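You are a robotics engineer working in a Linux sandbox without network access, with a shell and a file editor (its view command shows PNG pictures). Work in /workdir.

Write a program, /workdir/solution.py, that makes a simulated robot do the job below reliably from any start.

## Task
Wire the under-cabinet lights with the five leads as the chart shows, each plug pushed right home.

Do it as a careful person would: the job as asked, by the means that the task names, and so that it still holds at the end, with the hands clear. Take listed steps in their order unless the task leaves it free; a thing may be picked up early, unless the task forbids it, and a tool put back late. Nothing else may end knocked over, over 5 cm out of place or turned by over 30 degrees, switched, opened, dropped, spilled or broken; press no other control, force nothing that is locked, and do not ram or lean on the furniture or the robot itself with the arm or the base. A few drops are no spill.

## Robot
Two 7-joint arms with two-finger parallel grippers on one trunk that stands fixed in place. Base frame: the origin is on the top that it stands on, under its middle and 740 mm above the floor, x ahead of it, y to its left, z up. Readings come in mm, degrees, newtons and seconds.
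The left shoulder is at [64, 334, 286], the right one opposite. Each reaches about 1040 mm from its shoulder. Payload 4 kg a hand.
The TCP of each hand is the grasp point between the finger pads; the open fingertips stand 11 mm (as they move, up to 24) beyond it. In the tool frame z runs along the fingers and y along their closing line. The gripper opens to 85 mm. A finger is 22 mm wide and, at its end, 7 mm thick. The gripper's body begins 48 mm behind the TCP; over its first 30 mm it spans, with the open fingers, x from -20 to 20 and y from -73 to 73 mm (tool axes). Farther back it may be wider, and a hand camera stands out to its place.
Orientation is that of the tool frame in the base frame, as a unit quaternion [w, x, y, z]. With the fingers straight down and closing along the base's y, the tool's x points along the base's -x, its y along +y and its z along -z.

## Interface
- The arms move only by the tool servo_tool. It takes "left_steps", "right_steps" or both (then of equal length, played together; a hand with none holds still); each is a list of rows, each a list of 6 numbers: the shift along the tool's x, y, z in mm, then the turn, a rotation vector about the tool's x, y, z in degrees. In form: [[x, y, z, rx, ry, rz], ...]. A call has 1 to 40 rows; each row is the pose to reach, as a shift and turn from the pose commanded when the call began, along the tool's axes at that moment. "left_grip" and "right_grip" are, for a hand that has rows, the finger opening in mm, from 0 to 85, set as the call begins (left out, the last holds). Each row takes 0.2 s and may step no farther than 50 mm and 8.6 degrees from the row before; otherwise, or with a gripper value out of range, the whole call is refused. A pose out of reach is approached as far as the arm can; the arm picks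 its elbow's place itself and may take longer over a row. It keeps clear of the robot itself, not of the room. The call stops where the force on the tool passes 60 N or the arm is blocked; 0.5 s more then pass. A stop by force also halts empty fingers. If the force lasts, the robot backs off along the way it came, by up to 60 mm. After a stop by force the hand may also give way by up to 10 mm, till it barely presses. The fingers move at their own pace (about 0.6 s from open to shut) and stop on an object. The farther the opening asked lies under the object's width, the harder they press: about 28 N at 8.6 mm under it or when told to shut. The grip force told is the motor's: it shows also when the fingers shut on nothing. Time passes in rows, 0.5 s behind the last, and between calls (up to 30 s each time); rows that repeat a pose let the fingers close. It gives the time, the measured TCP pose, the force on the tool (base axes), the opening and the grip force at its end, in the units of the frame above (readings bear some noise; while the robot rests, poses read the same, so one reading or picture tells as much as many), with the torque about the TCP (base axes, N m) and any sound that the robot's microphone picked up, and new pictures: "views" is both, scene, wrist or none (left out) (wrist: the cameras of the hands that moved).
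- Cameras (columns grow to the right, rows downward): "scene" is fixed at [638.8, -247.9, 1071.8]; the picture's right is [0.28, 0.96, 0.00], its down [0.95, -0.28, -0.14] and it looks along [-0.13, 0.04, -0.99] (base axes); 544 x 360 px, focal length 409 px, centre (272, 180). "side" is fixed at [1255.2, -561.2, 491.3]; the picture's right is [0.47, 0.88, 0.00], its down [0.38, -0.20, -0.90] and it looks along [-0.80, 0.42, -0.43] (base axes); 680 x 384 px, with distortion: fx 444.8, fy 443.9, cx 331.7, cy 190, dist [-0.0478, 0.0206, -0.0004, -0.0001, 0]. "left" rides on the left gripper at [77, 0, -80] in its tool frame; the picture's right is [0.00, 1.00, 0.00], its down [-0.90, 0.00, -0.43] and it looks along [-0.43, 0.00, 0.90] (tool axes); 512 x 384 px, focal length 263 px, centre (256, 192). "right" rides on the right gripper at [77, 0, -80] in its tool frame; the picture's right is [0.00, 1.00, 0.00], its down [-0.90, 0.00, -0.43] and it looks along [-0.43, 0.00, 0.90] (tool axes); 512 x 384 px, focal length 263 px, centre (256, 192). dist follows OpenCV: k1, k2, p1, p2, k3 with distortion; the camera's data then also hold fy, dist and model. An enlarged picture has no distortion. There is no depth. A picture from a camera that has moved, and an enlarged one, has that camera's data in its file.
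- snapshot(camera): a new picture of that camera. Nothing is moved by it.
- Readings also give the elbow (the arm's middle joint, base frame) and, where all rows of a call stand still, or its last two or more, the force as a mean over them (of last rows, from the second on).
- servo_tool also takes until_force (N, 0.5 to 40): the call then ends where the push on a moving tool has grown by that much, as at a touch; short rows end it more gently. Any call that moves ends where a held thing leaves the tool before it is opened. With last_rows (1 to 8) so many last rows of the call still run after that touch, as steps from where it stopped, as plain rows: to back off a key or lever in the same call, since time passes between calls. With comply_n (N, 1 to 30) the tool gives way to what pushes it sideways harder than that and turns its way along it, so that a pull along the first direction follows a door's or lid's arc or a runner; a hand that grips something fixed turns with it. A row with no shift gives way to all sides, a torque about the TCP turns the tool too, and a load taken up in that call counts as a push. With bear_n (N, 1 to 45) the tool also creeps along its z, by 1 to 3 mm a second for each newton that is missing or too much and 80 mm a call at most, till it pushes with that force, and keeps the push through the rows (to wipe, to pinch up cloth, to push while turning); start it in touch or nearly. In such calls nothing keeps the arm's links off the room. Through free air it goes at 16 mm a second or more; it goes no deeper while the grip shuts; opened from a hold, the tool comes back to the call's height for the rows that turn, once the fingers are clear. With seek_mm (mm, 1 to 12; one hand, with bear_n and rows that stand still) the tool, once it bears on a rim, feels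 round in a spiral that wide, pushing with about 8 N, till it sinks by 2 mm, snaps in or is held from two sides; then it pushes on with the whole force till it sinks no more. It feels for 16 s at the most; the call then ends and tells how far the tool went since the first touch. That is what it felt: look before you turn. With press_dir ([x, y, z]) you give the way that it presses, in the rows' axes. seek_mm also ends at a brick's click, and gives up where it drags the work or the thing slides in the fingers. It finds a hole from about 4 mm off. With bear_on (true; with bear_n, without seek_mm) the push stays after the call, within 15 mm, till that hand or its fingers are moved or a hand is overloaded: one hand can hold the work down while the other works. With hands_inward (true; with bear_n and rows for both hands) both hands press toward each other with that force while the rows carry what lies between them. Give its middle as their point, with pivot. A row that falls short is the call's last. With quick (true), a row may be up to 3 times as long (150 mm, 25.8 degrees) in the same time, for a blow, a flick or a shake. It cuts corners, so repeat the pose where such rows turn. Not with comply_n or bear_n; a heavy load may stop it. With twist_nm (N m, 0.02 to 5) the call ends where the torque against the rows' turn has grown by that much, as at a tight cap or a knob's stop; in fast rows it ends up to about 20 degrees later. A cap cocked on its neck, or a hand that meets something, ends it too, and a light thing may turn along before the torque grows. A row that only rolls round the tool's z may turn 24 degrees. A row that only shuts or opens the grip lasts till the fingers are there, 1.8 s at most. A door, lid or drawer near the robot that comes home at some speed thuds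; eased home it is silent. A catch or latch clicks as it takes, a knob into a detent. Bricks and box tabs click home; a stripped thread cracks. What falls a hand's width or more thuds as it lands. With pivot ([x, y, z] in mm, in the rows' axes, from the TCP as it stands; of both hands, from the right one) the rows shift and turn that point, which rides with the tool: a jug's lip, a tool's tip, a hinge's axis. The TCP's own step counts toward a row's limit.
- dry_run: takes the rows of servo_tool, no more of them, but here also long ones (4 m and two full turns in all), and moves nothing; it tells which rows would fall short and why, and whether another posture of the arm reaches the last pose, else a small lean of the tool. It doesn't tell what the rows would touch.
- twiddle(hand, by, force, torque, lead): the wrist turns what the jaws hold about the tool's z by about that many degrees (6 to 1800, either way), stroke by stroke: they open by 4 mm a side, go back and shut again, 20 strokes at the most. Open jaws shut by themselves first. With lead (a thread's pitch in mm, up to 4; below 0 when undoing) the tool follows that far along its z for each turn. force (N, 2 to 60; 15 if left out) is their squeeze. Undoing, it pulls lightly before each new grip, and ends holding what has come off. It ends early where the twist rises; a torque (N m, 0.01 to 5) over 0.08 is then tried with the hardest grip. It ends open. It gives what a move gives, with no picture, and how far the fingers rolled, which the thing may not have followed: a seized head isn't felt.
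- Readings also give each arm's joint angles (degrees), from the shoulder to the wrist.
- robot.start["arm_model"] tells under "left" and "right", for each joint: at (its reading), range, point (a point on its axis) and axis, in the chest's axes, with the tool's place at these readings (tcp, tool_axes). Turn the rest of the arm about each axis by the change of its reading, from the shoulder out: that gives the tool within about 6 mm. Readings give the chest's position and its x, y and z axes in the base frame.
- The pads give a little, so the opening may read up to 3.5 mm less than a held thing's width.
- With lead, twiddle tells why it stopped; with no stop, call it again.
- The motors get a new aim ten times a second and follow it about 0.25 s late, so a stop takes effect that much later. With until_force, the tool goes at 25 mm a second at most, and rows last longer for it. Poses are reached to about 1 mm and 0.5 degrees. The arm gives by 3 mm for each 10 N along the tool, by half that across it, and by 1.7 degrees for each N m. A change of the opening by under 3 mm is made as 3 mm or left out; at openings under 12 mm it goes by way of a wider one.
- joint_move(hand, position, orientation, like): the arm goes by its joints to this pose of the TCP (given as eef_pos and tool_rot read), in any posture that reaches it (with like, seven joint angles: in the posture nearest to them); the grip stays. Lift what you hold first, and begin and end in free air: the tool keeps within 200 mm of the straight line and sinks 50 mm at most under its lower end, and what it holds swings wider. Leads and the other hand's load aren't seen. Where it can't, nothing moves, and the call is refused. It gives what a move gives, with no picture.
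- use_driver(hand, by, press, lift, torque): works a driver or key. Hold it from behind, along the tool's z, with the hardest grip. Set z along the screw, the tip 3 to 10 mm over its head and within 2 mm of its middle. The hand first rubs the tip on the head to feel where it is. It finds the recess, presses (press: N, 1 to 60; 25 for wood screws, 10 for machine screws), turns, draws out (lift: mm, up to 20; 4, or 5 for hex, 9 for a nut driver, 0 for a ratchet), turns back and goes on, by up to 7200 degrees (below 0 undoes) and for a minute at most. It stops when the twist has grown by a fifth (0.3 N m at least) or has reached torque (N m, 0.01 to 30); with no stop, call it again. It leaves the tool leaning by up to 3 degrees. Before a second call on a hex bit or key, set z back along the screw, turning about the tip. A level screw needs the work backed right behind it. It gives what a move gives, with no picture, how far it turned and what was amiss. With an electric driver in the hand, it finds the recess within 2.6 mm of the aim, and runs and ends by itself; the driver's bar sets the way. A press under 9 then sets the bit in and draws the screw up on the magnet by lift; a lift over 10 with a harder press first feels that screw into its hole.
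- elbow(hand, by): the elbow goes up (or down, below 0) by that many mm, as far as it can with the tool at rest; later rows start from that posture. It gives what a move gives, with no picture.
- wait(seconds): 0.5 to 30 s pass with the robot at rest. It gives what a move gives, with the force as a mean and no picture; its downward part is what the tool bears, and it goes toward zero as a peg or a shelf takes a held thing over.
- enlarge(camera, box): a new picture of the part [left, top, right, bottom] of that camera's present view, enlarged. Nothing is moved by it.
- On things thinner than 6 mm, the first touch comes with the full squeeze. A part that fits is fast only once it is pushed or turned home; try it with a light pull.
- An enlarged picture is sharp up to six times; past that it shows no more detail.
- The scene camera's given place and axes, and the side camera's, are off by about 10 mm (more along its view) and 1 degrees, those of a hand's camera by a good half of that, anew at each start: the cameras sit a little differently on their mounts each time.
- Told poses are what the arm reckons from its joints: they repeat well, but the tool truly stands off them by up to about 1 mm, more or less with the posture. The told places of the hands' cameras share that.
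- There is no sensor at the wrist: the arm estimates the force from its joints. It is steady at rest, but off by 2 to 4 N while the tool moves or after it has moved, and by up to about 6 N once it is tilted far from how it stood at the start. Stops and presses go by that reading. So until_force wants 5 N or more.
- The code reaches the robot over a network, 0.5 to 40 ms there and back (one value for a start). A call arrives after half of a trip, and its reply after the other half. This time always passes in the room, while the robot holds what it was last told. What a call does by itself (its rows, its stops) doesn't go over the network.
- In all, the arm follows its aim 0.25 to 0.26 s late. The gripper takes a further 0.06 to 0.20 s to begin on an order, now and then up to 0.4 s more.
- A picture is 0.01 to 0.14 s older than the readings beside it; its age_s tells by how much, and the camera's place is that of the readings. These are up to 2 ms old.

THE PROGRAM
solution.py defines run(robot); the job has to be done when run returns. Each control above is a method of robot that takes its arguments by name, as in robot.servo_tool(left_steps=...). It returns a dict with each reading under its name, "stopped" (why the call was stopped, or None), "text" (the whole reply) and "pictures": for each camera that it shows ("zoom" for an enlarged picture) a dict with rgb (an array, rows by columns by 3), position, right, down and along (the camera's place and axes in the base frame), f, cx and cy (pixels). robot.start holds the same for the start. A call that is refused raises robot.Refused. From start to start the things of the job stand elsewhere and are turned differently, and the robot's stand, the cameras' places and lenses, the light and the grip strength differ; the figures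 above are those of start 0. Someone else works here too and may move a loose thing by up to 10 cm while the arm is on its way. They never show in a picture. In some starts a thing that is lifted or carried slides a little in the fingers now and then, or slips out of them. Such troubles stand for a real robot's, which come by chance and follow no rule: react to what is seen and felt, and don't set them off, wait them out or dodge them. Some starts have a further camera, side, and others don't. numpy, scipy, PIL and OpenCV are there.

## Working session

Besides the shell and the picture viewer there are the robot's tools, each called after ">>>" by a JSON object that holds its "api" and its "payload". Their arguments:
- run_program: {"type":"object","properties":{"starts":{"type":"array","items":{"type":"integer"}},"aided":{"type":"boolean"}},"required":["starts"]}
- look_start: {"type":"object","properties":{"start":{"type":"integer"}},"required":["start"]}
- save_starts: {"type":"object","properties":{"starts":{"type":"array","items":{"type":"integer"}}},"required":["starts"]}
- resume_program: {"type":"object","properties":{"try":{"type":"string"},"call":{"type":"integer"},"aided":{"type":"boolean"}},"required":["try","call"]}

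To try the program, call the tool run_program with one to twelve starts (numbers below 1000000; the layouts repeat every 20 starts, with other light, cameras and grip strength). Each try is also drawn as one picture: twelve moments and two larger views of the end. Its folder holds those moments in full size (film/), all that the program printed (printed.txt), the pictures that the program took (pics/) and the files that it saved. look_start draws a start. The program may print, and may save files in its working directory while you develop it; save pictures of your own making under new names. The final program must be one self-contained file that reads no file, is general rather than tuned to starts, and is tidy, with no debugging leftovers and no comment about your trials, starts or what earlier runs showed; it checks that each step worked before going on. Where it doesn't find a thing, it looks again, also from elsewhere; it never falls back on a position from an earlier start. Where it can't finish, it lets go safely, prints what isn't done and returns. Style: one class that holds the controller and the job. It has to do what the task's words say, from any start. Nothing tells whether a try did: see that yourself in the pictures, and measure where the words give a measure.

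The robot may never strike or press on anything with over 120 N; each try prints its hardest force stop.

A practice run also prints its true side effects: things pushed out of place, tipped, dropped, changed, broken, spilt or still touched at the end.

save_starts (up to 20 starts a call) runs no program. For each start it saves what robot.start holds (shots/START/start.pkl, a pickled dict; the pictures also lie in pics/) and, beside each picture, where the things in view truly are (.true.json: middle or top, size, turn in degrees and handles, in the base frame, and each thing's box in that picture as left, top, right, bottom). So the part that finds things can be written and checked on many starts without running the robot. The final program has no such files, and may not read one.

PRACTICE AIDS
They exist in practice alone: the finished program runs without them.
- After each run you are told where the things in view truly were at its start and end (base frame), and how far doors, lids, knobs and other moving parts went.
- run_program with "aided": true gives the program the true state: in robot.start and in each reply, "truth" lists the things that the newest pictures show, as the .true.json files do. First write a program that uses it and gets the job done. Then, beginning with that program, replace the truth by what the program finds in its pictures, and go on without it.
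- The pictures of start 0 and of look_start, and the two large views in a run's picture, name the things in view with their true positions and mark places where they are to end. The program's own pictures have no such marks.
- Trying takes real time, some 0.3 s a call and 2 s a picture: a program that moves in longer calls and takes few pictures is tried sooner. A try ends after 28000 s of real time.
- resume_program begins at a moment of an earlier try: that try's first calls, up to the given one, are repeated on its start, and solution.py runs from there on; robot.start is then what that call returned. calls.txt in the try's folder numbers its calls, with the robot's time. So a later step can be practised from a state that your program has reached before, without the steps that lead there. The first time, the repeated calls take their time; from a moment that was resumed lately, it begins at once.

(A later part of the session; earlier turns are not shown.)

```bash
cd /workdir && cat src/00_head.py src/10_geom.py src/20_arm.py src/30_cam.py
```

```text
"""Wire the under-cabinet lights with the five leads, as the chart shows.

The board is found in the pictures, and each hand camera is calibrated on its sockets. Then,
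plug by plug: survey the leads from above, follow their cords, look closely at the plug, grip
it, carry it to its socket, push it home and check its seat.

Lengths are in mm, angles in degrees, forces in N. The board frame has its origin on the bench
under the driver's socket, u along the row of sockets, v into the sockets and z up. A plug's
frame has its origin in the middle of its body and x along its pin.
"""
import collections
import contextlib
import functools
import itertools
from types import SimpleNamespace

import cv2
import numpy as np
from scipy.optimize import least_squares
from scipy.spatial.transform import Rotation

HANDS = ("left", "right")
UP = np.array([0.0, 0.0, 1.0])

# The board: outline and box tops as (u0, u1, v0, v1), and the sockets' places along its front.
BOARD = (-67.0, 557.0, 0.0, 270.0)
BOARD_TOP, BOX_TOP, SOCKET_Z, LABEL_Z = 20.0, 58.0, 33.0, 50.5
SENSOR_BOX = (45.0, 129.0, 0.0, 60.0)
OTHER_BOXES = ((-29, 29, 0, 150), (144, 319, 0, 74), (340, 390, 0, 35), (400, 450, 0, 35),
               (460, 510, 0, 35))
SOCKET_U = np.array([0.0, 65.0, 109.0, 166.0, 206.0, 251.0, 296.0, 365.0, 425.0, 485.0])
SOCKET_NAMES = ("the driver's output", "the sensor's input", "the sensor's output", "the controller's input",
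                "the first zone", "the second zone", "the third zone",
                "the first light", "the second light", "the third light")
DRIVER_OUT, SENSOR_IN, SENSOR_OUT, CONTROLLER_IN = range(4)
ZONE_SOCKETS, LIGHT_SOCKETS = (4, 5, 6), (7, 8, 9)

# A plug along its own x, and the cord between the two plugs of a lead.
PIN_TIP, BODY_END, TAIL = 22.0, 12.0, -22.0
HALF_WIDTH, EDGE_RADIUS, CORD_RADIUS = 6.5, 2.0, 2.0
PLUG_SCORE, CLOSE_SCORE, CORD_COST = 0.34, 0.44, 150.0
CORD_LENGTH = {"red": 282.0, "black": 282.0, "white": 334.0}
PIN = PIN_TIP - BODY_END

# The part of the bench that is surveyed, and the part where plugs may be laid down.
BENCH = (-200.0, 760.0, -400.0, 40.0)
LAYING = (-100.0, 600.0, -200.0, -70.0)

# The gripper, and how far its camera may be off its told place and axes.
MOUNT_ERROR = np.array([4.0, 4.0, 10.0, 0.7, 0.7, 0.7])
FINGER_REACH, FINGER_HALF_WIDTH, FINGER_THICKNESS, OPEN = 24.3, 11.0, 7.0, 21.0
GRIP_Z, GRIP_BEHIND, MOST_LEAN = 28.6, 3.0, 30

# Heights: of a carried plug, of the hand over a plug, of a hand clear of all cords, of a close look.
CARRY_Z, HOVER_Z, CLEAR_Z, EYE_Z = 54.0, 90.0, 165.0, 188.0

# Pushing home, and the gaps that a plug may seem to leave: at first sight, and when pushed again.
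FIRM_PUSH, PUSH_LIMIT = 21.0, 46.0
HOME_GAP, PUSHED_GAP, CREEP = 3.0, 4.5, 1.0

ROUNDS = 60


class Setback(Exception):
    """A step did not work; the job goes on from a fresh look."""


class Electrician:
    """Controller of both arms, and the wiring job."""

    def __init__(self, robot):
        self.robot = robot
        self.state = robot.start
        self.sounds = []
        self.command = {hand: self.measured(hand) for hand in HANDS}
        self.arm = {hand: self.arm_geometry(hand) for hand in HANDS}
        self.mount = {hand: np.zeros(6) for hand in HANDS}
        self.sockets = {}
        self.origin, self.board_yaw = None, None
        self.pairs = []
        self.seated, self.unchecked, self.home_gaps = {}, set(), {}
        self.plan, self.plugs = None, []
        self.doubts, self.beliefs = {}, {}
        self.held = None
        self.attempts, self.tries = [], collections.Counter()

    # ------------------------------------------------------------------ geometry

    @staticmethod
    def turn(axis, degrees):
        """Rotation matrix about a unit axis."""
        return Rotation.from_rotvec(np.radians(degrees) * np.asarray(axis, float)).as_matrix()

    @staticmethod
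    def wrap(degrees):
        return (degrees + 180.0) % 360.0 - 180.0

    @staticmethod
    def bearing(vector):
        return float(np.degrees(np.arctan2(vector[1], vector[0])))

    @staticmethod
    def level(degrees):
        """Level unit vector with this bearing."""
        return np.array([np.cos(np.radians(degrees)), np.sin(np.radians(degrees)), 0.0])

    @staticmethod
    def frame(yaw, pitch=0.0, roll=0.0):
        """Axes whose x has this bearing and rises by pitch, rolled about that x."""
        return Rotation.from_euler("ZYX", [yaw, -pitch, roll], degrees=True).as_matrix()

    def tool_axes(self, heading, pitch=0.0):
        """Fingers down, camera looking toward the heading, fingers swung forward by pitch."""
        return self.frame(heading, pitch) @ np.diag([-1.0, 1.0, -1.0])

    def from_board(self, points):
        return self.origin + np.asarray(points, float) @ self.frame(self.board_yaw).T

    def to_board(self, points):
        return (np.asarray(points, float) - self.origin) @ self.frame(self.board_yaw)

    @property
    def inward(self):
        """Bearing along which a plug goes into its socket."""
        return self.board_yaw + 90.0

    # ------------------------------------------------------------------ arms

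    def arm_geometry(self, hand):
        model = self.robot.start["arm_model"][hand]
        points = np.array(model["point"])
        chest = np.array(self.robot.start["chest position"])
        shoulder, elbow, wrist = points[1], points[3], points[5]
        return SimpleNamespace(
            shoulder=chest + np.array([points[0][0], points[0][1], shoulder[2]]),
            upper=np.linalg.norm(elbow - shoulder), fore=np.linalg.norm(wrist - elbow),
            tool=np.linalg.norm(np.array(model["tcp"]) - wrist),
            swing_sign=np.sign(model["axis"][0][2]),
            roll_sign=np.sign(np.dot(model["axis"][6], -np.array(model["tool_axes"])[2])))

    def measured(self, hand):
        w, x, y, z = self.state[hand + "_tool_rot"]
        return (np.array(self.state[hand + "_eef_pos"], float),
                Rotation.from_quat([x, y, z, w]).as_matrix())

    def opening(self, hand):
        return self.state[hand + "_gripper_width"]

    def force(self, hand):
        return np.array(self.state[hand + "_wrist_force"], float)

    def arm_coordinates(self, hand, pose):
        """Wrist radius, bearing and height, the tool's twist, and its lean in the arm's plane.

        The twist is the camera's heading from the arm's plane. The last joint's stop lies
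        about where it is 0 or 360, so no turn passes there.
        """
        position, axes = pose
        arm = self.arm[hand]
        wrist = position - arm.tool * axes[:, 2] - arm.shoulder
        azimuth = self.bearing(wrist)
        swing = np.cross(-UP, axes[:, 2])
        size = np.linalg.norm(swing)
        lean = swing / max(size, 1e-9) * np.arctan2(size, -axes[2, 2])
        upright = Rotation.from_rotvec(-lean).as_matrix() @ axes
        twist = (self.bearing(-upright[:, 0]) - azimuth) % 360.0
        lean = np.degrees(self.frame(azimuth).T @ lean)
        return np.array([np.hypot(wrist[0], wrist[1]), azimuth, wrist[2], twist, *lean[:2]])

    def reachable(self, hand, pose):
        """Whether the arm takes this pose with room to spare in elbow and wrist."""
        arm = self.arm[hand]
        radius, azimuth, height, twist, _, _ = self.arm_coordinates(hand, pose)
        span = np.hypot(radius, height)
        bend = (span ** 2 - arm.upper ** 2 - arm.fore ** 2) / (2 * arm.upper * arm.fore)
        if not np.cos(np.radians(139)) < bend < np.cos(np.radians(24)):
            return False
        dip = np.arccos((span ** 2 + arm.fore ** 2 - arm.upper ** 2) / (2 * span * arm.fore))
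        slope = np.arctan2(height, radius) - dip
        forearm = self.level(azimuth) * np.cos(slope) + UP * np.sin(slope)
        wrist_bend = np.degrees(np.arccos(np.clip(forearm @ pose[1][:, 2], -1, 1)))
        return radius > 200 and abs(azimuth) < 110 and wrist_bend < 109 and 22 < twist < 338

    def off_the_stop(self, hand, point, heading, margin):
        """The nearest heading of a hand over a point that keeps so far from the wrist's stop."""
        azimuth = self.bearing(point - self.arm[hand].shoulder)
        return azimuth + np.clip((heading - azimuth) % 360, margin, 360 - margin)

    def within_reach(self, hand, pose, about, most=30, axis=None):
        """The pose leaned about a point by the least angle that the arm needs, or None."""
        if axis is None:
            axis = self.level(self.bearing(about - self.arm[hand].shoulder) + 90)
        for angle in sorted(range(-most, most + 1, 2), key=abs):
            lean = self.turn(axis, angle)
            leaned = (about + lean @ (pose[0] - about), lean @ pose[1])
            if self.reachable(hand, leaned):
                return leaned
        return None

    def path(self, hand, start, goal, step, straight=False):
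        """Poses from start to goal that keep off the wrist's stop.

        They swing round the shoulder, unless the way is to be straight.
        """
        a, b = self.arm_coordinates(hand, start), self.arm_coordinates(hand, goal)
        if start is self.command[hand]:
            joint = self.state[hand + "_joint angles"][6]
            by_joint = 180.0 + self.arm[hand].roll_sign * joint
            a[3] = by_joint + self.wrap(a[3] - by_joint)
        shoulder = self.arm[hand].shoulder
        first, last = (np.array([np.hypot(p[0], p[1]), self.bearing(p), p[2]])
                       for p in (start[0] - shoulder, goal[0] - shoulder))
        length = np.linalg.norm((last - first) * (1, np.radians(max(first[0], last[0])), 1))
        spin = (abs(b[1] + b[3] - a[1] - a[3]) + np.linalg.norm(b[4:] - a[4:])
                + 0.5 * abs(b[1] - a[1]) * (np.linalg.norm([a[4:], b[4:]]) > 2))
        count = int(max(1, np.ceil(length / step), np.ceil(spin / 7.5)))
        poses = []
        for t in np.arange(1, count) / count:
            _, plane, _, twist, *lean = a + t * (b - a)
            lean = Rotation.from_rotvec(self.frame(plane) @ np.radians([*lean, 0.0]))
            radius, azimuth, height = first + t * (last - first)
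            position = (start[0] + t * (goal[0] - start[0]) if straight
                        else shoulder + radius * self.level(azimuth) + height * UP)
            poses.append((position, lean.as_matrix() @ self.tool_axes(plane + twist)))
        return poses + [goal]

    def route(self, hand, goals, step, straight=False):
        """Poses from the present one by way of these."""
        starts = [self.command[hand], *goals]
        return [pose for start, goal in zip(starts, goals)
                for pose in self.path(hand, start, goal, step, straight)]

    def rows(self, hand, poses):
        """Poses as rows of servo_tool."""
        position, axes = self.command[hand]
        return [np.r_[axes.T @ (p - position),
                      Rotation.from_matrix(axes.T @ r).as_rotvec(degrees=True)].tolist()
                for p, r in poses]

    def servo(self, hand, poses, grip=None, **options):
        """Play poses, in as many calls as they need; return why it stopped, or None."""
        while poses:
            rows = self.rows(hand, poses[:40])
            turns = [np.linalg.norm(row[3:]) < 170 for row in rows]
            rows = rows if all(turns) else rows[:turns.index(False)]
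            arguments = {hand + "_steps": rows, **options}
            if grip is not None:
                arguments[hand + "_grip"] = float(grip)
            try:
                self.state = self.robot.servo_tool(**arguments)
            except self.robot.Refused as refusal:
                raise Setback(f"the {hand} arm refuses to move ({refusal})") from refusal
            heard = [line for line in self.state["text"].splitlines() if line.startswith("heard")]
            self.sounds += heard
            if any("pop" in sound for sound in heard):
                self.unchecked |= set(self.seated)
            self.command[hand], poses = poses[len(rows) - 1], poses[len(rows):]
            if self.state["stopped"] or "bear_n" in options:
                self.command[hand] = self.measured(hand)
                return self.state["stopped"]
        return None

    def miss(self, hand, pose):
        """How far the tool is from a pose, in mm and in degrees."""
        position, axes = self.measured(hand)
        return (np.linalg.norm(position - pose[0]),
                np.degrees(Rotation.from_matrix(axes.T @ pose[1]).magnitude()))

    def go(self, hand, goals, step, straight=True, **options):
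        """One go by way of these poses; an arm that falls short goes on from where it is."""
        stopped = self.servo(hand, self.route(hand, goals, step, straight) + [goals[-1]], **options)
        off, angle = self.miss(hand, goals[-1])
        if off > 1.5 or angle > 0.6:
            self.command[hand] = self.measured(hand)
        return stopped

    def feel(self, hand, goal, force, step=5.0):
        """Go straight toward a pose till the force grows by so much; tell whether it did."""
        return self.go(hand, [goal], step, until_force=force) is not None

    def ease(self, hand, goal, force):
        """Go straight to a pose, unless the force keeps growing on the way; tell whether it got there."""
        stuck_at = None
        for _ in range(8):
            if not self.feel(hand, goal, force, 12.0):
                return True
            position = self.measured(hand)[0]
            stuck = stuck_at is not None and np.linalg.norm(position - stuck_at) < 8
            if stuck or (self.held and not self.holds_plug(hand)):
                break
            stuck_at = position
        return False

    def move(self, hand, *goals, step=40.0, straight=False, grip=None, within=None):
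        """Go through free air by way of these poses, and end within so many mm of the last."""
        way_back = [*goals[-2::-1], self.command[hand]]
        for _ in range(4):
            stopped = self.go(hand, goals, step, straight, grip=grip)
            if stopped:
                raise Setback(f"the {hand} arm {stopped}")
            if np.linalg.norm(self.force(hand)) > 15:
                self.go(hand, way_back, step, straight)
                raise Setback(f"something holds the {hand} hand back")
            off, angle = self.miss(hand, goals[-1])
            if off <= (within or 6.0) and angle <= (within or 6.0) / 2:
                return
            goals = goals[-1:]
        if within and (off > within + 2 or angle > 3):
            raise Setback(f"the {hand} arm fell {off:.0f} mm and {angle:.0f} degrees short")

    def travel(self, hand, goal, grip=None, clearance=CLEAR_Z, within=None):
        """Take an empty hand to a pose: straight up, across above the board and the cords, and down."""
        goals = [(position + UP * (clearance - position[2]), axes)
                 for position, axes in (self.command[hand], goal) if position[2] < clearance - 3]
        self.move(hand, *goals, goal, grip=grip, within=within)

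    def feasible(self, hand, goals):
        """Whether the robot itself finds the way through these poses in reach."""
        poses = self.route(hand, goals, 200.0)
        poses = [pose for k, pose in enumerate(poses)
                 if k % 4 == 3 or any(pose is goal for goal in goals)]
        rows = np.array(self.rows(hand, poses[:40]))
        for before, turn in itertools.pairwise(rows[:, 3:]):
            other_way = turn * (1 - 360 / max(np.linalg.norm(turn), 1e-6))
            if np.linalg.norm(other_way - before) < np.linalg.norm(turn - before):
                turn[:] = other_way
        try:
            reply = self.robot.dry_run(**{hand + "_steps": rows.tolist()})
        except self.robot.Refused:
            return True
        return "fall short" not in reply["text"]

    def grip(self, hand, width):
        self.servo(hand, [self.command[hand]] * 4, width)

    def aloft(self, hand, azimuth, radius=420.0, height=310.0):
        """A place high over the bench, seen from a shoulder."""
        return self.arm[hand].shoulder * (1, 1, 0) + radius * self.level(azimuth) + height * UP

    def park(self, hand):
        """Take a hand up and away from the leads, but not toward the wall."""
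        work = self.from_board([(u, v, 0) for u in range(-100, 601, 100) for v in (0, -200)])

        def merit(azimuth):
            spot = self.aloft(hand, azimuth)
            room = np.linalg.norm((work - spot)[:, :2], axis=1).min()
            return min(room, 330) - 3 * max(0, self.to_board(spot)[1] - 260) - 0.3 * abs(azimuth)

        azimuth = max(range(-60, 61, 5), key=merit)
        spot = self.aloft(hand, azimuth)
        if np.linalg.norm(self.measured(hand)[0] - spot) > 20:
            heading = self.off_the_stop(hand, spot, self.inward, 60)
            self.travel(hand, (spot, self.tool_axes(heading)), clearance=200)

    def unwind(self, hand):
        """Bring an arm that has wound round at the shoulder back to its plain posture."""
        joints = self.state[hand + "_joint angles"]
        if joints[1] > -5 and abs(joints[2]) < 80:
            return
        azimuth = self.bearing(self.from_board((250, -150, 0)) - self.arm[hand].shoulder)
        self.travel(hand, (self.aloft(hand, azimuth, 450, 380), self.tool_axes(azimuth + 180)), clearance=200)
        with contextlib.suppress(self.robot.Refused):
            self.state = self.robot.joint_move(
                hand=hand, position=list(self.state[hand + "_eef_pos"]),
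                orientation=list(self.state[hand + "_tool_rot"]),
                like=[float(self.arm[hand].swing_sign * azimuth), 25, 0, 75, 0, 80, 0])
        self.command[hand] = self.measured(hand)

    def take_turn(self, hand):
        """Leave the bench to this hand."""
        self.park(HANDS[1 - HANDS.index(hand)])
        self.unwind(hand)
    # ------------------------------------------------------------------ cameras

    def make_view(self, picture, hand=None):
        """A picture with its camera; a hand camera's pose is put right by its calibration."""
        axes = np.column_stack([picture["right"], picture["down"], picture["along"]])
        view = SimpleNamespace(
            rgb=picture["rgb"].astype(np.float32), f=picture["f"], hand=hand,
            centre=np.array([picture["cx"], picture["cy"]]) - 0.5, last_row=np.inf,
            told=(np.array(picture["position"], float), Rotation.from_matrix(axes).as_matrix()))
        return self.remount(view, self.mount[hand] if hand else np.zeros(6))

    @staticmethod
    def remount(view, error):
        position, axes = view.told
        view.position = position + axes @ error[:3]
        view.axes = axes @ Rotation.from_rotvec(error[3:], degrees=True).as_matrix()
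        return view

    def look(self, hand, box=None):
        """A new picture of a hand camera, or of a part of its field."""
        if box is None:
            picture = self.robot.snapshot(camera=hand)["pictures"][hand]
        else:
            picture = self.robot.enlarge(camera=hand, box=[int(b) for b in box])["pictures"]["zoom"]
        view = self.make_view(picture, hand)
        position, axes = self.measured(hand)
        reach = np.interp(self.opening(hand), (30, 60, 85), (FINGER_REACH, 20.5, 11.5))
        fingertip = position + axes @ (FINGER_HALF_WIDTH + 2, 0, reach + 1)
        view.last_row = self.project(view, fingertip)[1]
        return view

    def look_at(self, hand, point, zoom):
        """An enlarged picture round a point."""
        picture = self.robot.start["pictures"][hand]
        size = np.array(picture["rgb"].shape[1::-1])
        mounted = self.make_view(picture, hand)
        before = Rotation.from_quat(np.roll(self.robot.start[hand + "_tool_rot"], -1)).as_matrix()
        position, axes = self.measured(hand)
        carried = self.robot.start[hand + "_eef_pos"] + before @ axes.T @ (point - position)
        part = np.round(size / zoom)
        corner = np.clip(np.round(self.project(mounted, carried) - part / 2), 0, size - part)
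        return self.look(hand, [*corner, *(corner + part)])

    @staticmethod
    def project(view, points):
        local = (points - view.position) @ view.axes
        return view.centre + view.f * local[..., :2] / np.maximum(local[..., 2:], 1.0)

    @staticmethod
    def sample(image, pixels):
        """Image values at a two-dimensional array of sub-pixel places."""
        pixels = pixels.astype(np.float32)
        return cv2.remap(image, pixels[..., 0], pixels[..., 1], cv2.INTER_LINEAR,
                         borderMode=cv2.BORDER_REPLICATE)

    @staticmethod
    def in_picture(view, pixels, margin=1.0):
        """Which places lie in the picture, and not where the fingers may be."""
        rows, columns = view.rgb.shape[:2]
        return ((pixels[..., 0] >= margin) & (pixels[..., 0] <= columns - 1 - margin)
                & (pixels[..., 1] >= margin)
                & (pixels[..., 1] <= min(rows - 1, view.last_row) - margin))

    def rectify(self, view, points):
        """Colours of a grid of points, and which of them the picture shows."""
        pixels = self.project(view, points)
        return self.sample(view.rgb, pixels), self.in_picture(view, pixels)

    @staticmethod
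    def grid(xs, ys, zs):
        """Points of a plane as an image-shaped array; one of the three is a single number."""
        points = np.stack(np.meshgrid(xs, ys, zs, indexing="ij"), axis=-1)
        return points.squeeze().transpose(1, 0, 2)

    def camera_pose(self, hand, eye, heading, pitch):
        """The tool pose that puts the hand camera at eye."""
        start = self.robot.start
        before = Rotation.from_quat(np.roll(start[hand + "_tool_rot"], -1)).as_matrix()
        offset = before.T @ (start["pictures"][hand]["position"] - start[hand + "_eef_pos"])
        axes = self.tool_axes(heading, pitch)
        return eye - axes @ offset, axes
```

```bash
cd /workdir && cat src/40_board.py src/50_plugs.py
```

```text
    # ------------------------------------------------------------------ the board

    def board_evidence(self, views, xs, ys):
        """Maps of wood at the board's height and of blue at the boxes' height."""
        maps = []
        for height, sign in ((BOARD_TOP, 1), (BOX_TOP, -1)):
            evidence = np.zeros((len(ys), len(xs)), np.float32)
            for view in views:
                rgb, seen = self.rectify(view, self.grid(xs, ys, height))
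                warmth = (rgb[..., 0] - rgb[..., 2]) / (rgb.sum(axis=2) + 30)
                whole = view.rgb[::4, ::4]
                neutral = np.percentile((whole[..., 0] - whole[..., 2]) / (whole.sum(2) + 30), 35)
                tint = np.clip((sign * (warmth - neutral) - 0.07) / 0.05, 0, 1)
                evidence = np.maximum(evidence, tint * seen)
            maps.append(evidence.astype(np.float32))
        return maps

    def match_board(self, views, xs, ys, yaws):
        """The board's best place among these, as (score from 0 to 1, origin, yaw)."""
        wood, blue = self.board_evidence(views, xs, ys)
        pitch = xs[1] - xs[0]
        middle = np.array([np.mean(BOARD[:2]), np.mean(BOARD[2:]), 0])
        span = np.arange(-(400 // pitch), 400 // pitch + 1) * pitch
        best = (-np.inf, None, None)
        for yaw in yaws:
            u, v, _ = np.moveaxis(self.grid(span, span, 0) @ self.frame(yaw) + middle, -1, 0)

            def inside(box, grow=0.0):
                depth = np.minimum.reduce([u - box[0], box[1] - u, v - box[2], box[3] - v])
                return np.clip((depth + grow) / pitch + 0.5, 0, 1)

            sensor = inside(SENSOR_BOX)
            bare = inside(BOARD) - sensor - sum(inside(box) for box in OTHER_BOXES)
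            for_wood = (2 * bare - inside(BOARD, 40)) / bare.sum()
            for_blue = (2 * sensor - inside(SENSOR_BOX, 20)) / sensor.sum()
            score = sum(weight * cv2.filter2D(image, -1, kernel.astype(np.float32),
                                              borderType=cv2.BORDER_CONSTANT)
                        for weight, image, kernel in ((0.7, wood, for_wood), (0.3, blue, for_blue)))
            row, column = np.unravel_index(score.argmax(), score.shape)
            if score[row, column] > best[0]:
                origin = np.array([xs[column], ys[row], 0]) - self.frame(yaw) @ middle
                best = (float(score[row, column]), origin, float(yaw))
        return best

    def locate_board(self, views):
        """Place the board from these views; tell whether it shows well enough."""
        _, origin, yaw = self.match_board(views, np.arange(-200.0, 1201, 10),
                                          np.arange(-800.0, 801, 10), range(0, 360, 4))
        x, y, _ = origin + self.frame(yaw) @ (np.mean(BOARD[:2]), np.mean(BOARD[2:]), 0)
        near = np.arange(-420.0, 421, 3)
        score, self.origin, self.board_yaw = self.match_board(
            views, x + near, y + near, yaw + np.arange(-4, 4.1, 0.5))
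        return score > 0.4

    def find_board(self):
        """Find the board roughly from afar, then from above with a hand camera."""
        pictures = self.robot.start["pictures"]
        if not self.locate_board([self.make_view(pictures[name]) for name in ("scene", *HANDS)]):
            views = []
            for hand in HANDS:
                side = np.sign(self.arm[hand].shoulder[1])
                self.travel(hand, (self.aloft(hand, -10 * side, 430, 400), self.tool_axes(-60 * side)))
                views.append(self.look(hand))
            views.append(self.make_view(self.robot.snapshot(camera="scene")["pictures"]["scene"]))
            if not self.locate_board(views):
                raise Setback("the board is not to be seen")
        rough = self.origin, self.board_yaw
        hand = self.bench_hands()[0]
        self.take_turn(hand)
        for u, height in ((245, 430), (180, 360), (300, 480)):
            eye = self.from_board((u, -50, height))
            pose = self.within_reach(hand, self.camera_pose(hand, eye, self.inward, 8), eye)
            if pose:
                self.travel(hand, pose, grip=OPEN)
                if self.locate_board([self.look(hand)]):
                    return
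                self.origin, self.board_yaw = rough
        raise Setback("the board does not show from above")

    def bench_hands(self):
        """The hands, the one on the leads' side of the board first."""
        return sorted(HANDS, key=lambda hand: self.to_board(self.arm[hand].shoulder)[1])

    def ready_hands(self):
        return [hand for hand in self.bench_hands() if hand in self.sockets]

    def dark_spots(self, view):
        """Pixels and strengths of the round dark spots on the boxes' front."""
        us, zs = np.arange(-45, 530, 0.5), np.arange(-14, 76, 0.5)
        points = self.from_board(self.grid(us, 0, zs))
        rgb, seen = self.rectify(view, points)
        light = np.log(rgb.mean(axis=2) + 8)
        soft = cv2.GaussianBlur(light, (0, 0), 1.8)
        ring = [np.roll(soft, np.round(12 * self.level(a)[:2]).astype(int), (0, 1))
                for a in range(0, 360, 30)]
        contrast = np.min(ring, axis=0) - cv2.GaussianBlur(light, (0, 0), 2.5)
        contrast *= cv2.erode(seen.astype(np.uint8), np.ones((25, 25), np.uint8), borderValue=0)
        peaks = (contrast > 0.15) & (contrast >= cv2.dilate(contrast, np.ones((13, 13), np.uint8)))
        spots = []
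        for row, column in zip(*np.nonzero(peaks)):
            window = np.s_[row - 10:row + 11, column - 10:column + 11]
            weight = np.clip(soft[row, column] + 0.7 * contrast[row, column] - soft[window], 0, None)
            if weight.sum() > 0:
                centre = np.tensordot(weight, points[window], 2) / weight.sum()
                spots.append((*self.project(view, centre), min(contrast[row, column], 0.6)))
        return np.array(spots).reshape(-1, 3)

    def on_plane(self, view, pixels, height):
        """Where the rays of these pixels meet a level plane."""
        flat = (np.atleast_2d(pixels) - view.centre) / view.f
        rays = np.column_stack([flat, np.ones(len(flat))]) @ view.axes.T
        return view.position + rays * ((height - view.position[2]) / rays[:, 2:])

    def see_sockets(self, view):
        """Match the dark spots to the row of sockets: {socket: pixel}."""
        spots = self.dark_spots(view)
        if len(spots) < 4:
            return {}
        places = self.to_board(self.on_plane(view, spots[:, :2], SOCKET_Z))[:, :2]
        anchors = [(place, u) for place in places for u in SOCKET_U
                   if np.hypot(place[0] - u, place[1]) < 26]
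        best, found = 0.0, {}
        for (place, u), slope, scale in itertools.product(
                anchors, np.arange(-0.04, 0.041, 0.01), np.arange(0.82, 1.19, 0.02)):
            row = place + scale * np.outer(SOCKET_U - u, (1, slope))
            gaps = np.linalg.norm(row[:, None] - places, axis=2)
            nearest, gap = gaps.argmin(axis=1), gaps.min(axis=1)
            score = np.sum(spots[nearest, 2] * np.exp(-(gap / 3) ** 2)) * (1 - abs(scale - 1) / 2)
            if score > best:
                best = score
                found = {k: spots[nearest[k], :2] for k in range(len(row)) if gap[k] < 4.0}
        return found if len(found) >= 4 else {}

    def adjust(self, hand, sightings):
        """Fit the camera's mount, the board and its sockets to all sightings of one hand."""
        def sockets(x):
            nominal = np.column_stack([SOCKET_U, 0 * SOCKET_U, SOCKET_Z + 0 * SOCKET_U])
            return (nominal + x[9:].reshape(-1, 3)) @ self.frame(x[8]).T + (x[6], x[7], 0)

        def errors(x):
            places = sockets(x)
            seen = [(self.project(self.remount(view, x[:6]), places[list(found)])
                     - np.array(list(found.values()))).ravel() / 0.25 for view, found in sightings]
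            return np.concatenate([*seen, x[:6] / MOUNT_ERROR, x[9:] / 0.35])

        guess = np.r_[self.mount[hand], self.origin[:2], self.board_yaw, np.zeros(30)]
        fit = least_squares(errors, least_squares(errors, guess).x, loss="soft_l1")
        self.mount[hand], self.sockets[hand] = fit.x[:6], sockets(fit.x)
        self.origin, self.board_yaw = np.array([*fit.x[6:8], 0.0]), fit.x[8]
        return 0.25 * np.median(np.abs(errors(fit.x)[:-36]))

    def calibrate(self, hand):
        """Look at the sockets from several sides; return the views, or none if it has failed."""
        self.take_turn(hand)
        afresh = 9 * self.tries["calibrating", hand] * (-1) ** self.tries["calibrating", hand]
        self.tries["calibrating", hand] += 1
        shots = ((250, 0, 52, 160), (425, 0, 48, 165), (340, -28, 36, 200), (150, 28, 38, 190),
                 (60, -12, 52, 160), (100, 20, 45, 150), (200, -25, 45, 170), (400, 20, 42, 190))
        sightings, error, board = [], np.inf, (self.origin, self.board_yaw)
        for u, swing, slant, distance in shots:
            target = self.from_board((u, 0, SOCKET_Z))
            heading = self.inward + swing + afresh
            eye = target + self.frame(heading, slant) @ (0, 0, distance)
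            pose = self.within_reach(hand, self.camera_pose(hand, eye, heading, slant - 14), target, 20)
            if pose is None:
                continue
            self.travel(hand, pose, grip=OPEN, clearance=110)
            view = self.look(hand)
            found = self.see_sockets(view)
            if found:
                sightings.append((view, found))
                error = self.adjust(hand, sightings)
            if len(sightings) >= 5 and error < 0.4:
                break
        failed = len(sightings) < 3 or error > 0.8 or np.abs(self.mount[hand] / MOUNT_ERROR).max() > 5
        if failed or hand != self.bench_hands()[0]:
            self.origin, self.board_yaw = board
        if failed:
            self.sockets.pop(hand, None)
            self.mount[hand] = np.zeros(6)
            return []
        return [view for view, _ in sightings]

    def label(self, views, socket, scale=1.0, margin=0.0):
        """The ink of the name over a socket, from the view that faces it best."""
        across = np.arange(-20 - margin, 20.1 + margin, 0.4) * scale
        up = np.arange(-6 - margin, 6.1 + margin, 0.4) * scale
        points = self.from_board(self.grid(SOCKET_U[socket] + across, 0, LABEL_Z + up))
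        middle = points.mean(axis=(0, 1))

        def detail(view):
            ray = middle - view.position
            shown = self.in_picture(view, self.project(view, points)).all()
            return shown * (ray @ self.level(self.inward)) / np.linalg.norm(ray) ** 3

        rgb, _ = self.rectify(max(views, key=detail), points)
        light = np.log(rgb.mean(axis=2) + 8)
        return cv2.GaussianBlur(light, (0, 0), 1.2) - cv2.GaussianBlur(light, (0, 0), sigmaX=8, sigmaY=0.1)

    def read_names(self, views):
        """Pair each zone of the controller with the light that bears the same name."""
        def likeness(zone, light):
            name = self.label(views, zone)
            return max(cv2.matchTemplate(self.label(views, light, scale, 1.6), name,
                                         cv2.TM_CCOEFF_NORMED).max()
                       for scale in np.arange(0.76, 1.33, 0.03))

        alike = {pair: likeness(*pair) for pair in itertools.product(ZONE_SOCKETS, LIGHT_SOCKETS)}
        pairings = [list(zip(ZONE_SOCKETS, order)) for order in itertools.permutations(LIGHT_SOCKETS)]
        return max(pairings, key=lambda pairing: sum(alike[pair] for pair in pairing))

    # ------------------------------------------------------------------ plugs in pictures

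    def plan_view(self, views, box, scale):
        """Views from one place, redrawn as one that looks straight down on the bench.

        It covers box (u0, u1, v0, v1) at scale mm a pixel, and tells for each colour of lead
        how much each pixel looks like it.
        """
        eye = views[0].position
        u, v, height = self.to_board(eye)
        plane = self.grid(np.arange(box[0], box[1], scale), np.arange(box[3], box[2], -scale), 0.0)
        before_board = plane[..., 1] < min(-2.0, -v * BOX_TOP / (height - BOX_TOP))
        bench = before_board | (plane[..., 0] < BOARD[0] - 20) | (plane[..., 0] > BOARD[1] + 20)
        contrast = np.zeros((*bench.shape, 3), np.float32)
        shown = np.zeros(bench.shape, bool)
        for view in views:
            rgb, seen = self.rectify(view, self.from_board(plane))
            if (seen & bench).sum() < 100:
                continue
            bare = np.where((seen & bench)[..., None], rgb, np.median(rgb[seen & bench], axis=0))
            small = cv2.resize(bare, None, fx=scale / 2, fy=scale / 2, interpolation=cv2.INTER_AREA)
            small = cv2.medianBlur(np.round(small).astype(np.uint8), 31).astype(np.float32)
            ground = cv2.resize(cv2.GaussianBlur(small, (0, 0), 2), bench.shape[::-1])
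            contrast[seen] = np.log((rgb + 8) / (ground + 8))[seen]
            shown |= seen
        dark = np.clip(-contrast.max(axis=2), 0, 1.2)
        return SimpleNamespace(
            position=eye, axes=self.frame(self.board_yaw) @ np.diag([1.0, -1.0, -1.0]),
            f=height / scale, centre=np.array([u - box[0], box[3] - v]) / scale, scale=scale,
            shown=shown, bench=bench & shown, tint=self.tints(contrast),
            dark_edges=(dark - cv2.GaussianBlur(dark, (0, 0), 4 / scale)) / 0.2)

    @staticmethod
    def tints(contrast):
        """From 0 to 1, how red, black and white each pixel is, by its contrast to the bench."""
        redness = contrast[..., 0] - contrast[..., 1:].max(axis=2)
        return {"red": np.clip((redness - 0.3) / 0.45, 0, 1),
                "black": np.clip((-contrast.max(axis=2) - 0.4) / 0.35, 0, 1)
                * np.clip((0.6 - redness) / 0.3, 0, 1),
                "white": np.clip((contrast.min(axis=2) - 0.04) / 0.24, 0, 1)}

    @staticmethod
    @functools.cache
    def plug_parts():
        """Points on the plug's convex parts: body, strain relief and the start of the cord."""
        ring = np.array([(0, np.cos(a), np.sin(a)) for a in np.radians(np.arange(0, 360, 22.5))])
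        ball = np.array([d for d in itertools.product((0, 0.5, 1), repeat=3) if max(d) == 1])
        corner = (np.array([BODY_END, HALF_WIDTH, HALF_WIDTH]) - EDGE_RADIUS
                  + EDGE_RADIUS * ball / np.linalg.norm(ball, axis=1, keepdims=True))
        body = np.vstack([corner * signs for signs in itertools.product((-1, 1), repeat=3)])
        relief = np.vstack([4.2 * ring + (-BODY_END, 0, 0), 2.8 * ring + (TAIL, 0, 0)])
        cord = np.vstack([CORD_RADIUS * ring + (x, 0, 0) for x in (TAIL, TAIL - 8)])
        return body, relief, cord

    def outline(self, view, position, axes):
        """Pixels along a plug's silhouette, and their outward normals, each a millimetre long."""
        size = view.f / ((position - view.position) @ view.axes[:, 2])
        hulls = []
        for part in self.plug_parts():
            pixels = self.project(view, position + part @ axes.T).astype(np.float32)
            corners = cv2.convexHull(pixels, clockwise=False)[:, 0].astype(float)
            sides = np.roll(corners, -1, axis=0) - corners
            lengths = np.linalg.norm(sides, axis=1) + 1e-9
            hulls.append((corners, sides, lengths, sides[:, ::-1] * (1, -1) / lengths[:, None]))
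        cut = self.project(view, position + axes @ (TAIL - 8, 0, 0))
        points, normals = [], []
        for hull, count in zip(hulls, (64, 28, 20)):
            corners, sides, lengths, outward = hull
            along = (np.arange(count) + 0.5) / count * lengths.sum()
            side = np.searchsorted(np.cumsum(lengths), along)
            share = (np.cumsum(lengths)[side] - along) / lengths[side]
            spots = corners[side] + sides[side] * (1 - share[:, None])
            keep = np.linalg.norm(spots - cut, axis=1) > (CORD_RADIUS + 0.5) * size
            for other in hulls:
                if other is not hull:
                    beyond = np.einsum("psk,sk->ps", spots[:, None] - other[0], other[3])
                    keep &= beyond.max(axis=1) > 0.7 * size
            points.append(spots[keep])
            normals.append(outward[side][keep] * size)
        return np.vstack(points), np.vstack(normals)

    def top_face(self, view, position, axes):
        """Pixels round a plug's flat top, and their inward normals."""
        half = np.array([BODY_END, HALF_WIDTH]) - 1.8
        sides = [((share * (half[0] - 1), sign * half[1], HALF_WIDTH), (0, -sign, 0))
                 for sign in (-1, 1) for share in np.linspace(-1, 1, 20)]
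        ends = [((sign * half[0], share * (half[1] - 1), HALF_WIDTH), (-sign, 0, 0))
                for sign in (-1, 1) for share in np.linspace(-1, 1, 10)]
        points, normals = np.array(sides + ends).transpose(1, 0, 2) @ axes.T
        pixels = self.project(view, position + points)
        return pixels, self.project(view, position + points + 0.7 * normals) - pixels

    def outline_match(self, plan, colour, position, axes, depths, shifts):
        """For each shift: how well a plug's colour fills its outline and ends there, 1 at best.

        Close by, a black plug is told from its shadow by its sharp, dark rim round a lighter top.
        """
        image, (points, normals) = plan.tint[colour], self.outline(plan, position, axes)
        if colour == "black" and plan.scale < 0.5:
            image = plan.dark_edges
            points, normals = map(np.vstack, zip((points, normals), self.top_face(plan, position, axes)))
        spots = points + shifts[:, None]
        steps = [self.sample(image, spots - depth * normals) - self.sample(image, spots + depth * normals)
                 for depth in depths]
        return np.clip(steps, -1, 1).mean(axis=(0, 2))

    def fit_plug(self, plan, colour, position, yaws, reach, depths=(0.5, 1.0, 1.8)):
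        """The best place of a lying plug among these yaws and within reach mm of a position."""
        offsets = np.linspace(-reach, reach, 13)
        offsets = np.array(list(itertools.product(offsets, offsets, [0.0])))
        shifts = self.project(plan, position + offsets) - self.project(plan, position)
        best = SimpleNamespace(score=-np.inf)
        for yaw in yaws:
            scores = self.outline_match(plan, colour, position, self.frame(yaw), depths, shifts)
            if scores.max() > best.score:
                best = SimpleNamespace(colour=colour, position=position + offsets[scores.argmax()],
                                       yaw=float(yaw), score=float(scores.max()), socket=None)
        return best

    def refine_plug(self, plan, plug):
        """The plug placed exactly. A white one must be solid, too: crossing cords have its outline."""
        for spread, reach in ((10, 3.0), (3, 0.9)):
            plug = self.fit_plug(plan, plug.colour, plug.position,
                                 plug.yaw + np.linspace(-spread, spread, 9), reach)
        if plug.colour == "white":
            top = self.grid(np.arange(-10, 11), np.arange(-4, 5), HALF_WIDTH) @ self.frame(plug.yaw).T
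            plug.score *= float(self.sample(plan.tint["white"], self.project(plan, plug.position + top)).mean())
        return plug

    def cover(self, plan, position, yaw, grow=0.0):
        """Which pixels a plug's body and strain relief cover."""
        mask = np.zeros(plan.shown.shape, np.uint8)
        for part in self.plug_parts()[:2]:
            pixels = self.project(plan, position + part @ self.frame(yaw).T)
            hull = cv2.convexHull(np.round(pixels).astype(np.int32))
            cv2.fillConvexPoly(mask, hull, 1)
            if grow:
                cv2.polylines(mask, [hull], True, 1, int(round(2 * grow / plan.scale)))
        return mask > 0

    def loose_plugs(self, plan, colour, known, least_score):
        """The likeliest plugs of a colour besides the known ones, no more than are missing."""
        count = self.missing(known).count(colour)
        margin = np.ones((int(20 / plan.scale),) * 2, np.uint8)
        tint = plan.tint[colour] * cv2.dilate(plan.bench.astype(np.uint8), margin)
        for plug in known:
            tint = tint * ~self.cover(plan, plug.position, plug.yaw, 2.0)
        bulk = cv2.GaussianBlur(tint, (0, 0), 4.0 / plan.scale)
        window = np.ones((int(9 / plan.scale),) * 2, np.uint8)
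        rows, columns = np.nonzero((bulk > 0.45) & (bulk >= cv2.dilate(bulk, window)))
        plugs = []
        for k in np.argsort(-bulk[rows, columns])[:3 * count + 8]:
            position = self.on_plane(plan, np.array([columns[k], rows[k]]), HALF_WIDTH)[0]
            plug = self.fit_plug(plan, colour, position, range(0, 360, 12), 7.0, (1.2, 2.4))
            plugs.append(self.refine_plug(plan, plug))
        found = []
        for plug in sorted(plugs, key=lambda plug: -plug.score):
            if plug.score > least_score and all(
                    np.linalg.norm(plug.position - other.position) > 11 for other in known + found):
                found.append(plug)
        return found[:count]

    def seat(self, socket, hand=None):
        """The middle of a plug that is home in a socket, as this hand knows it."""
        sockets = self.sockets[hand] if hand else np.mean(list(self.sockets.values()), axis=0)
        return sockets[socket] - BODY_END * self.level(self.inward)
```

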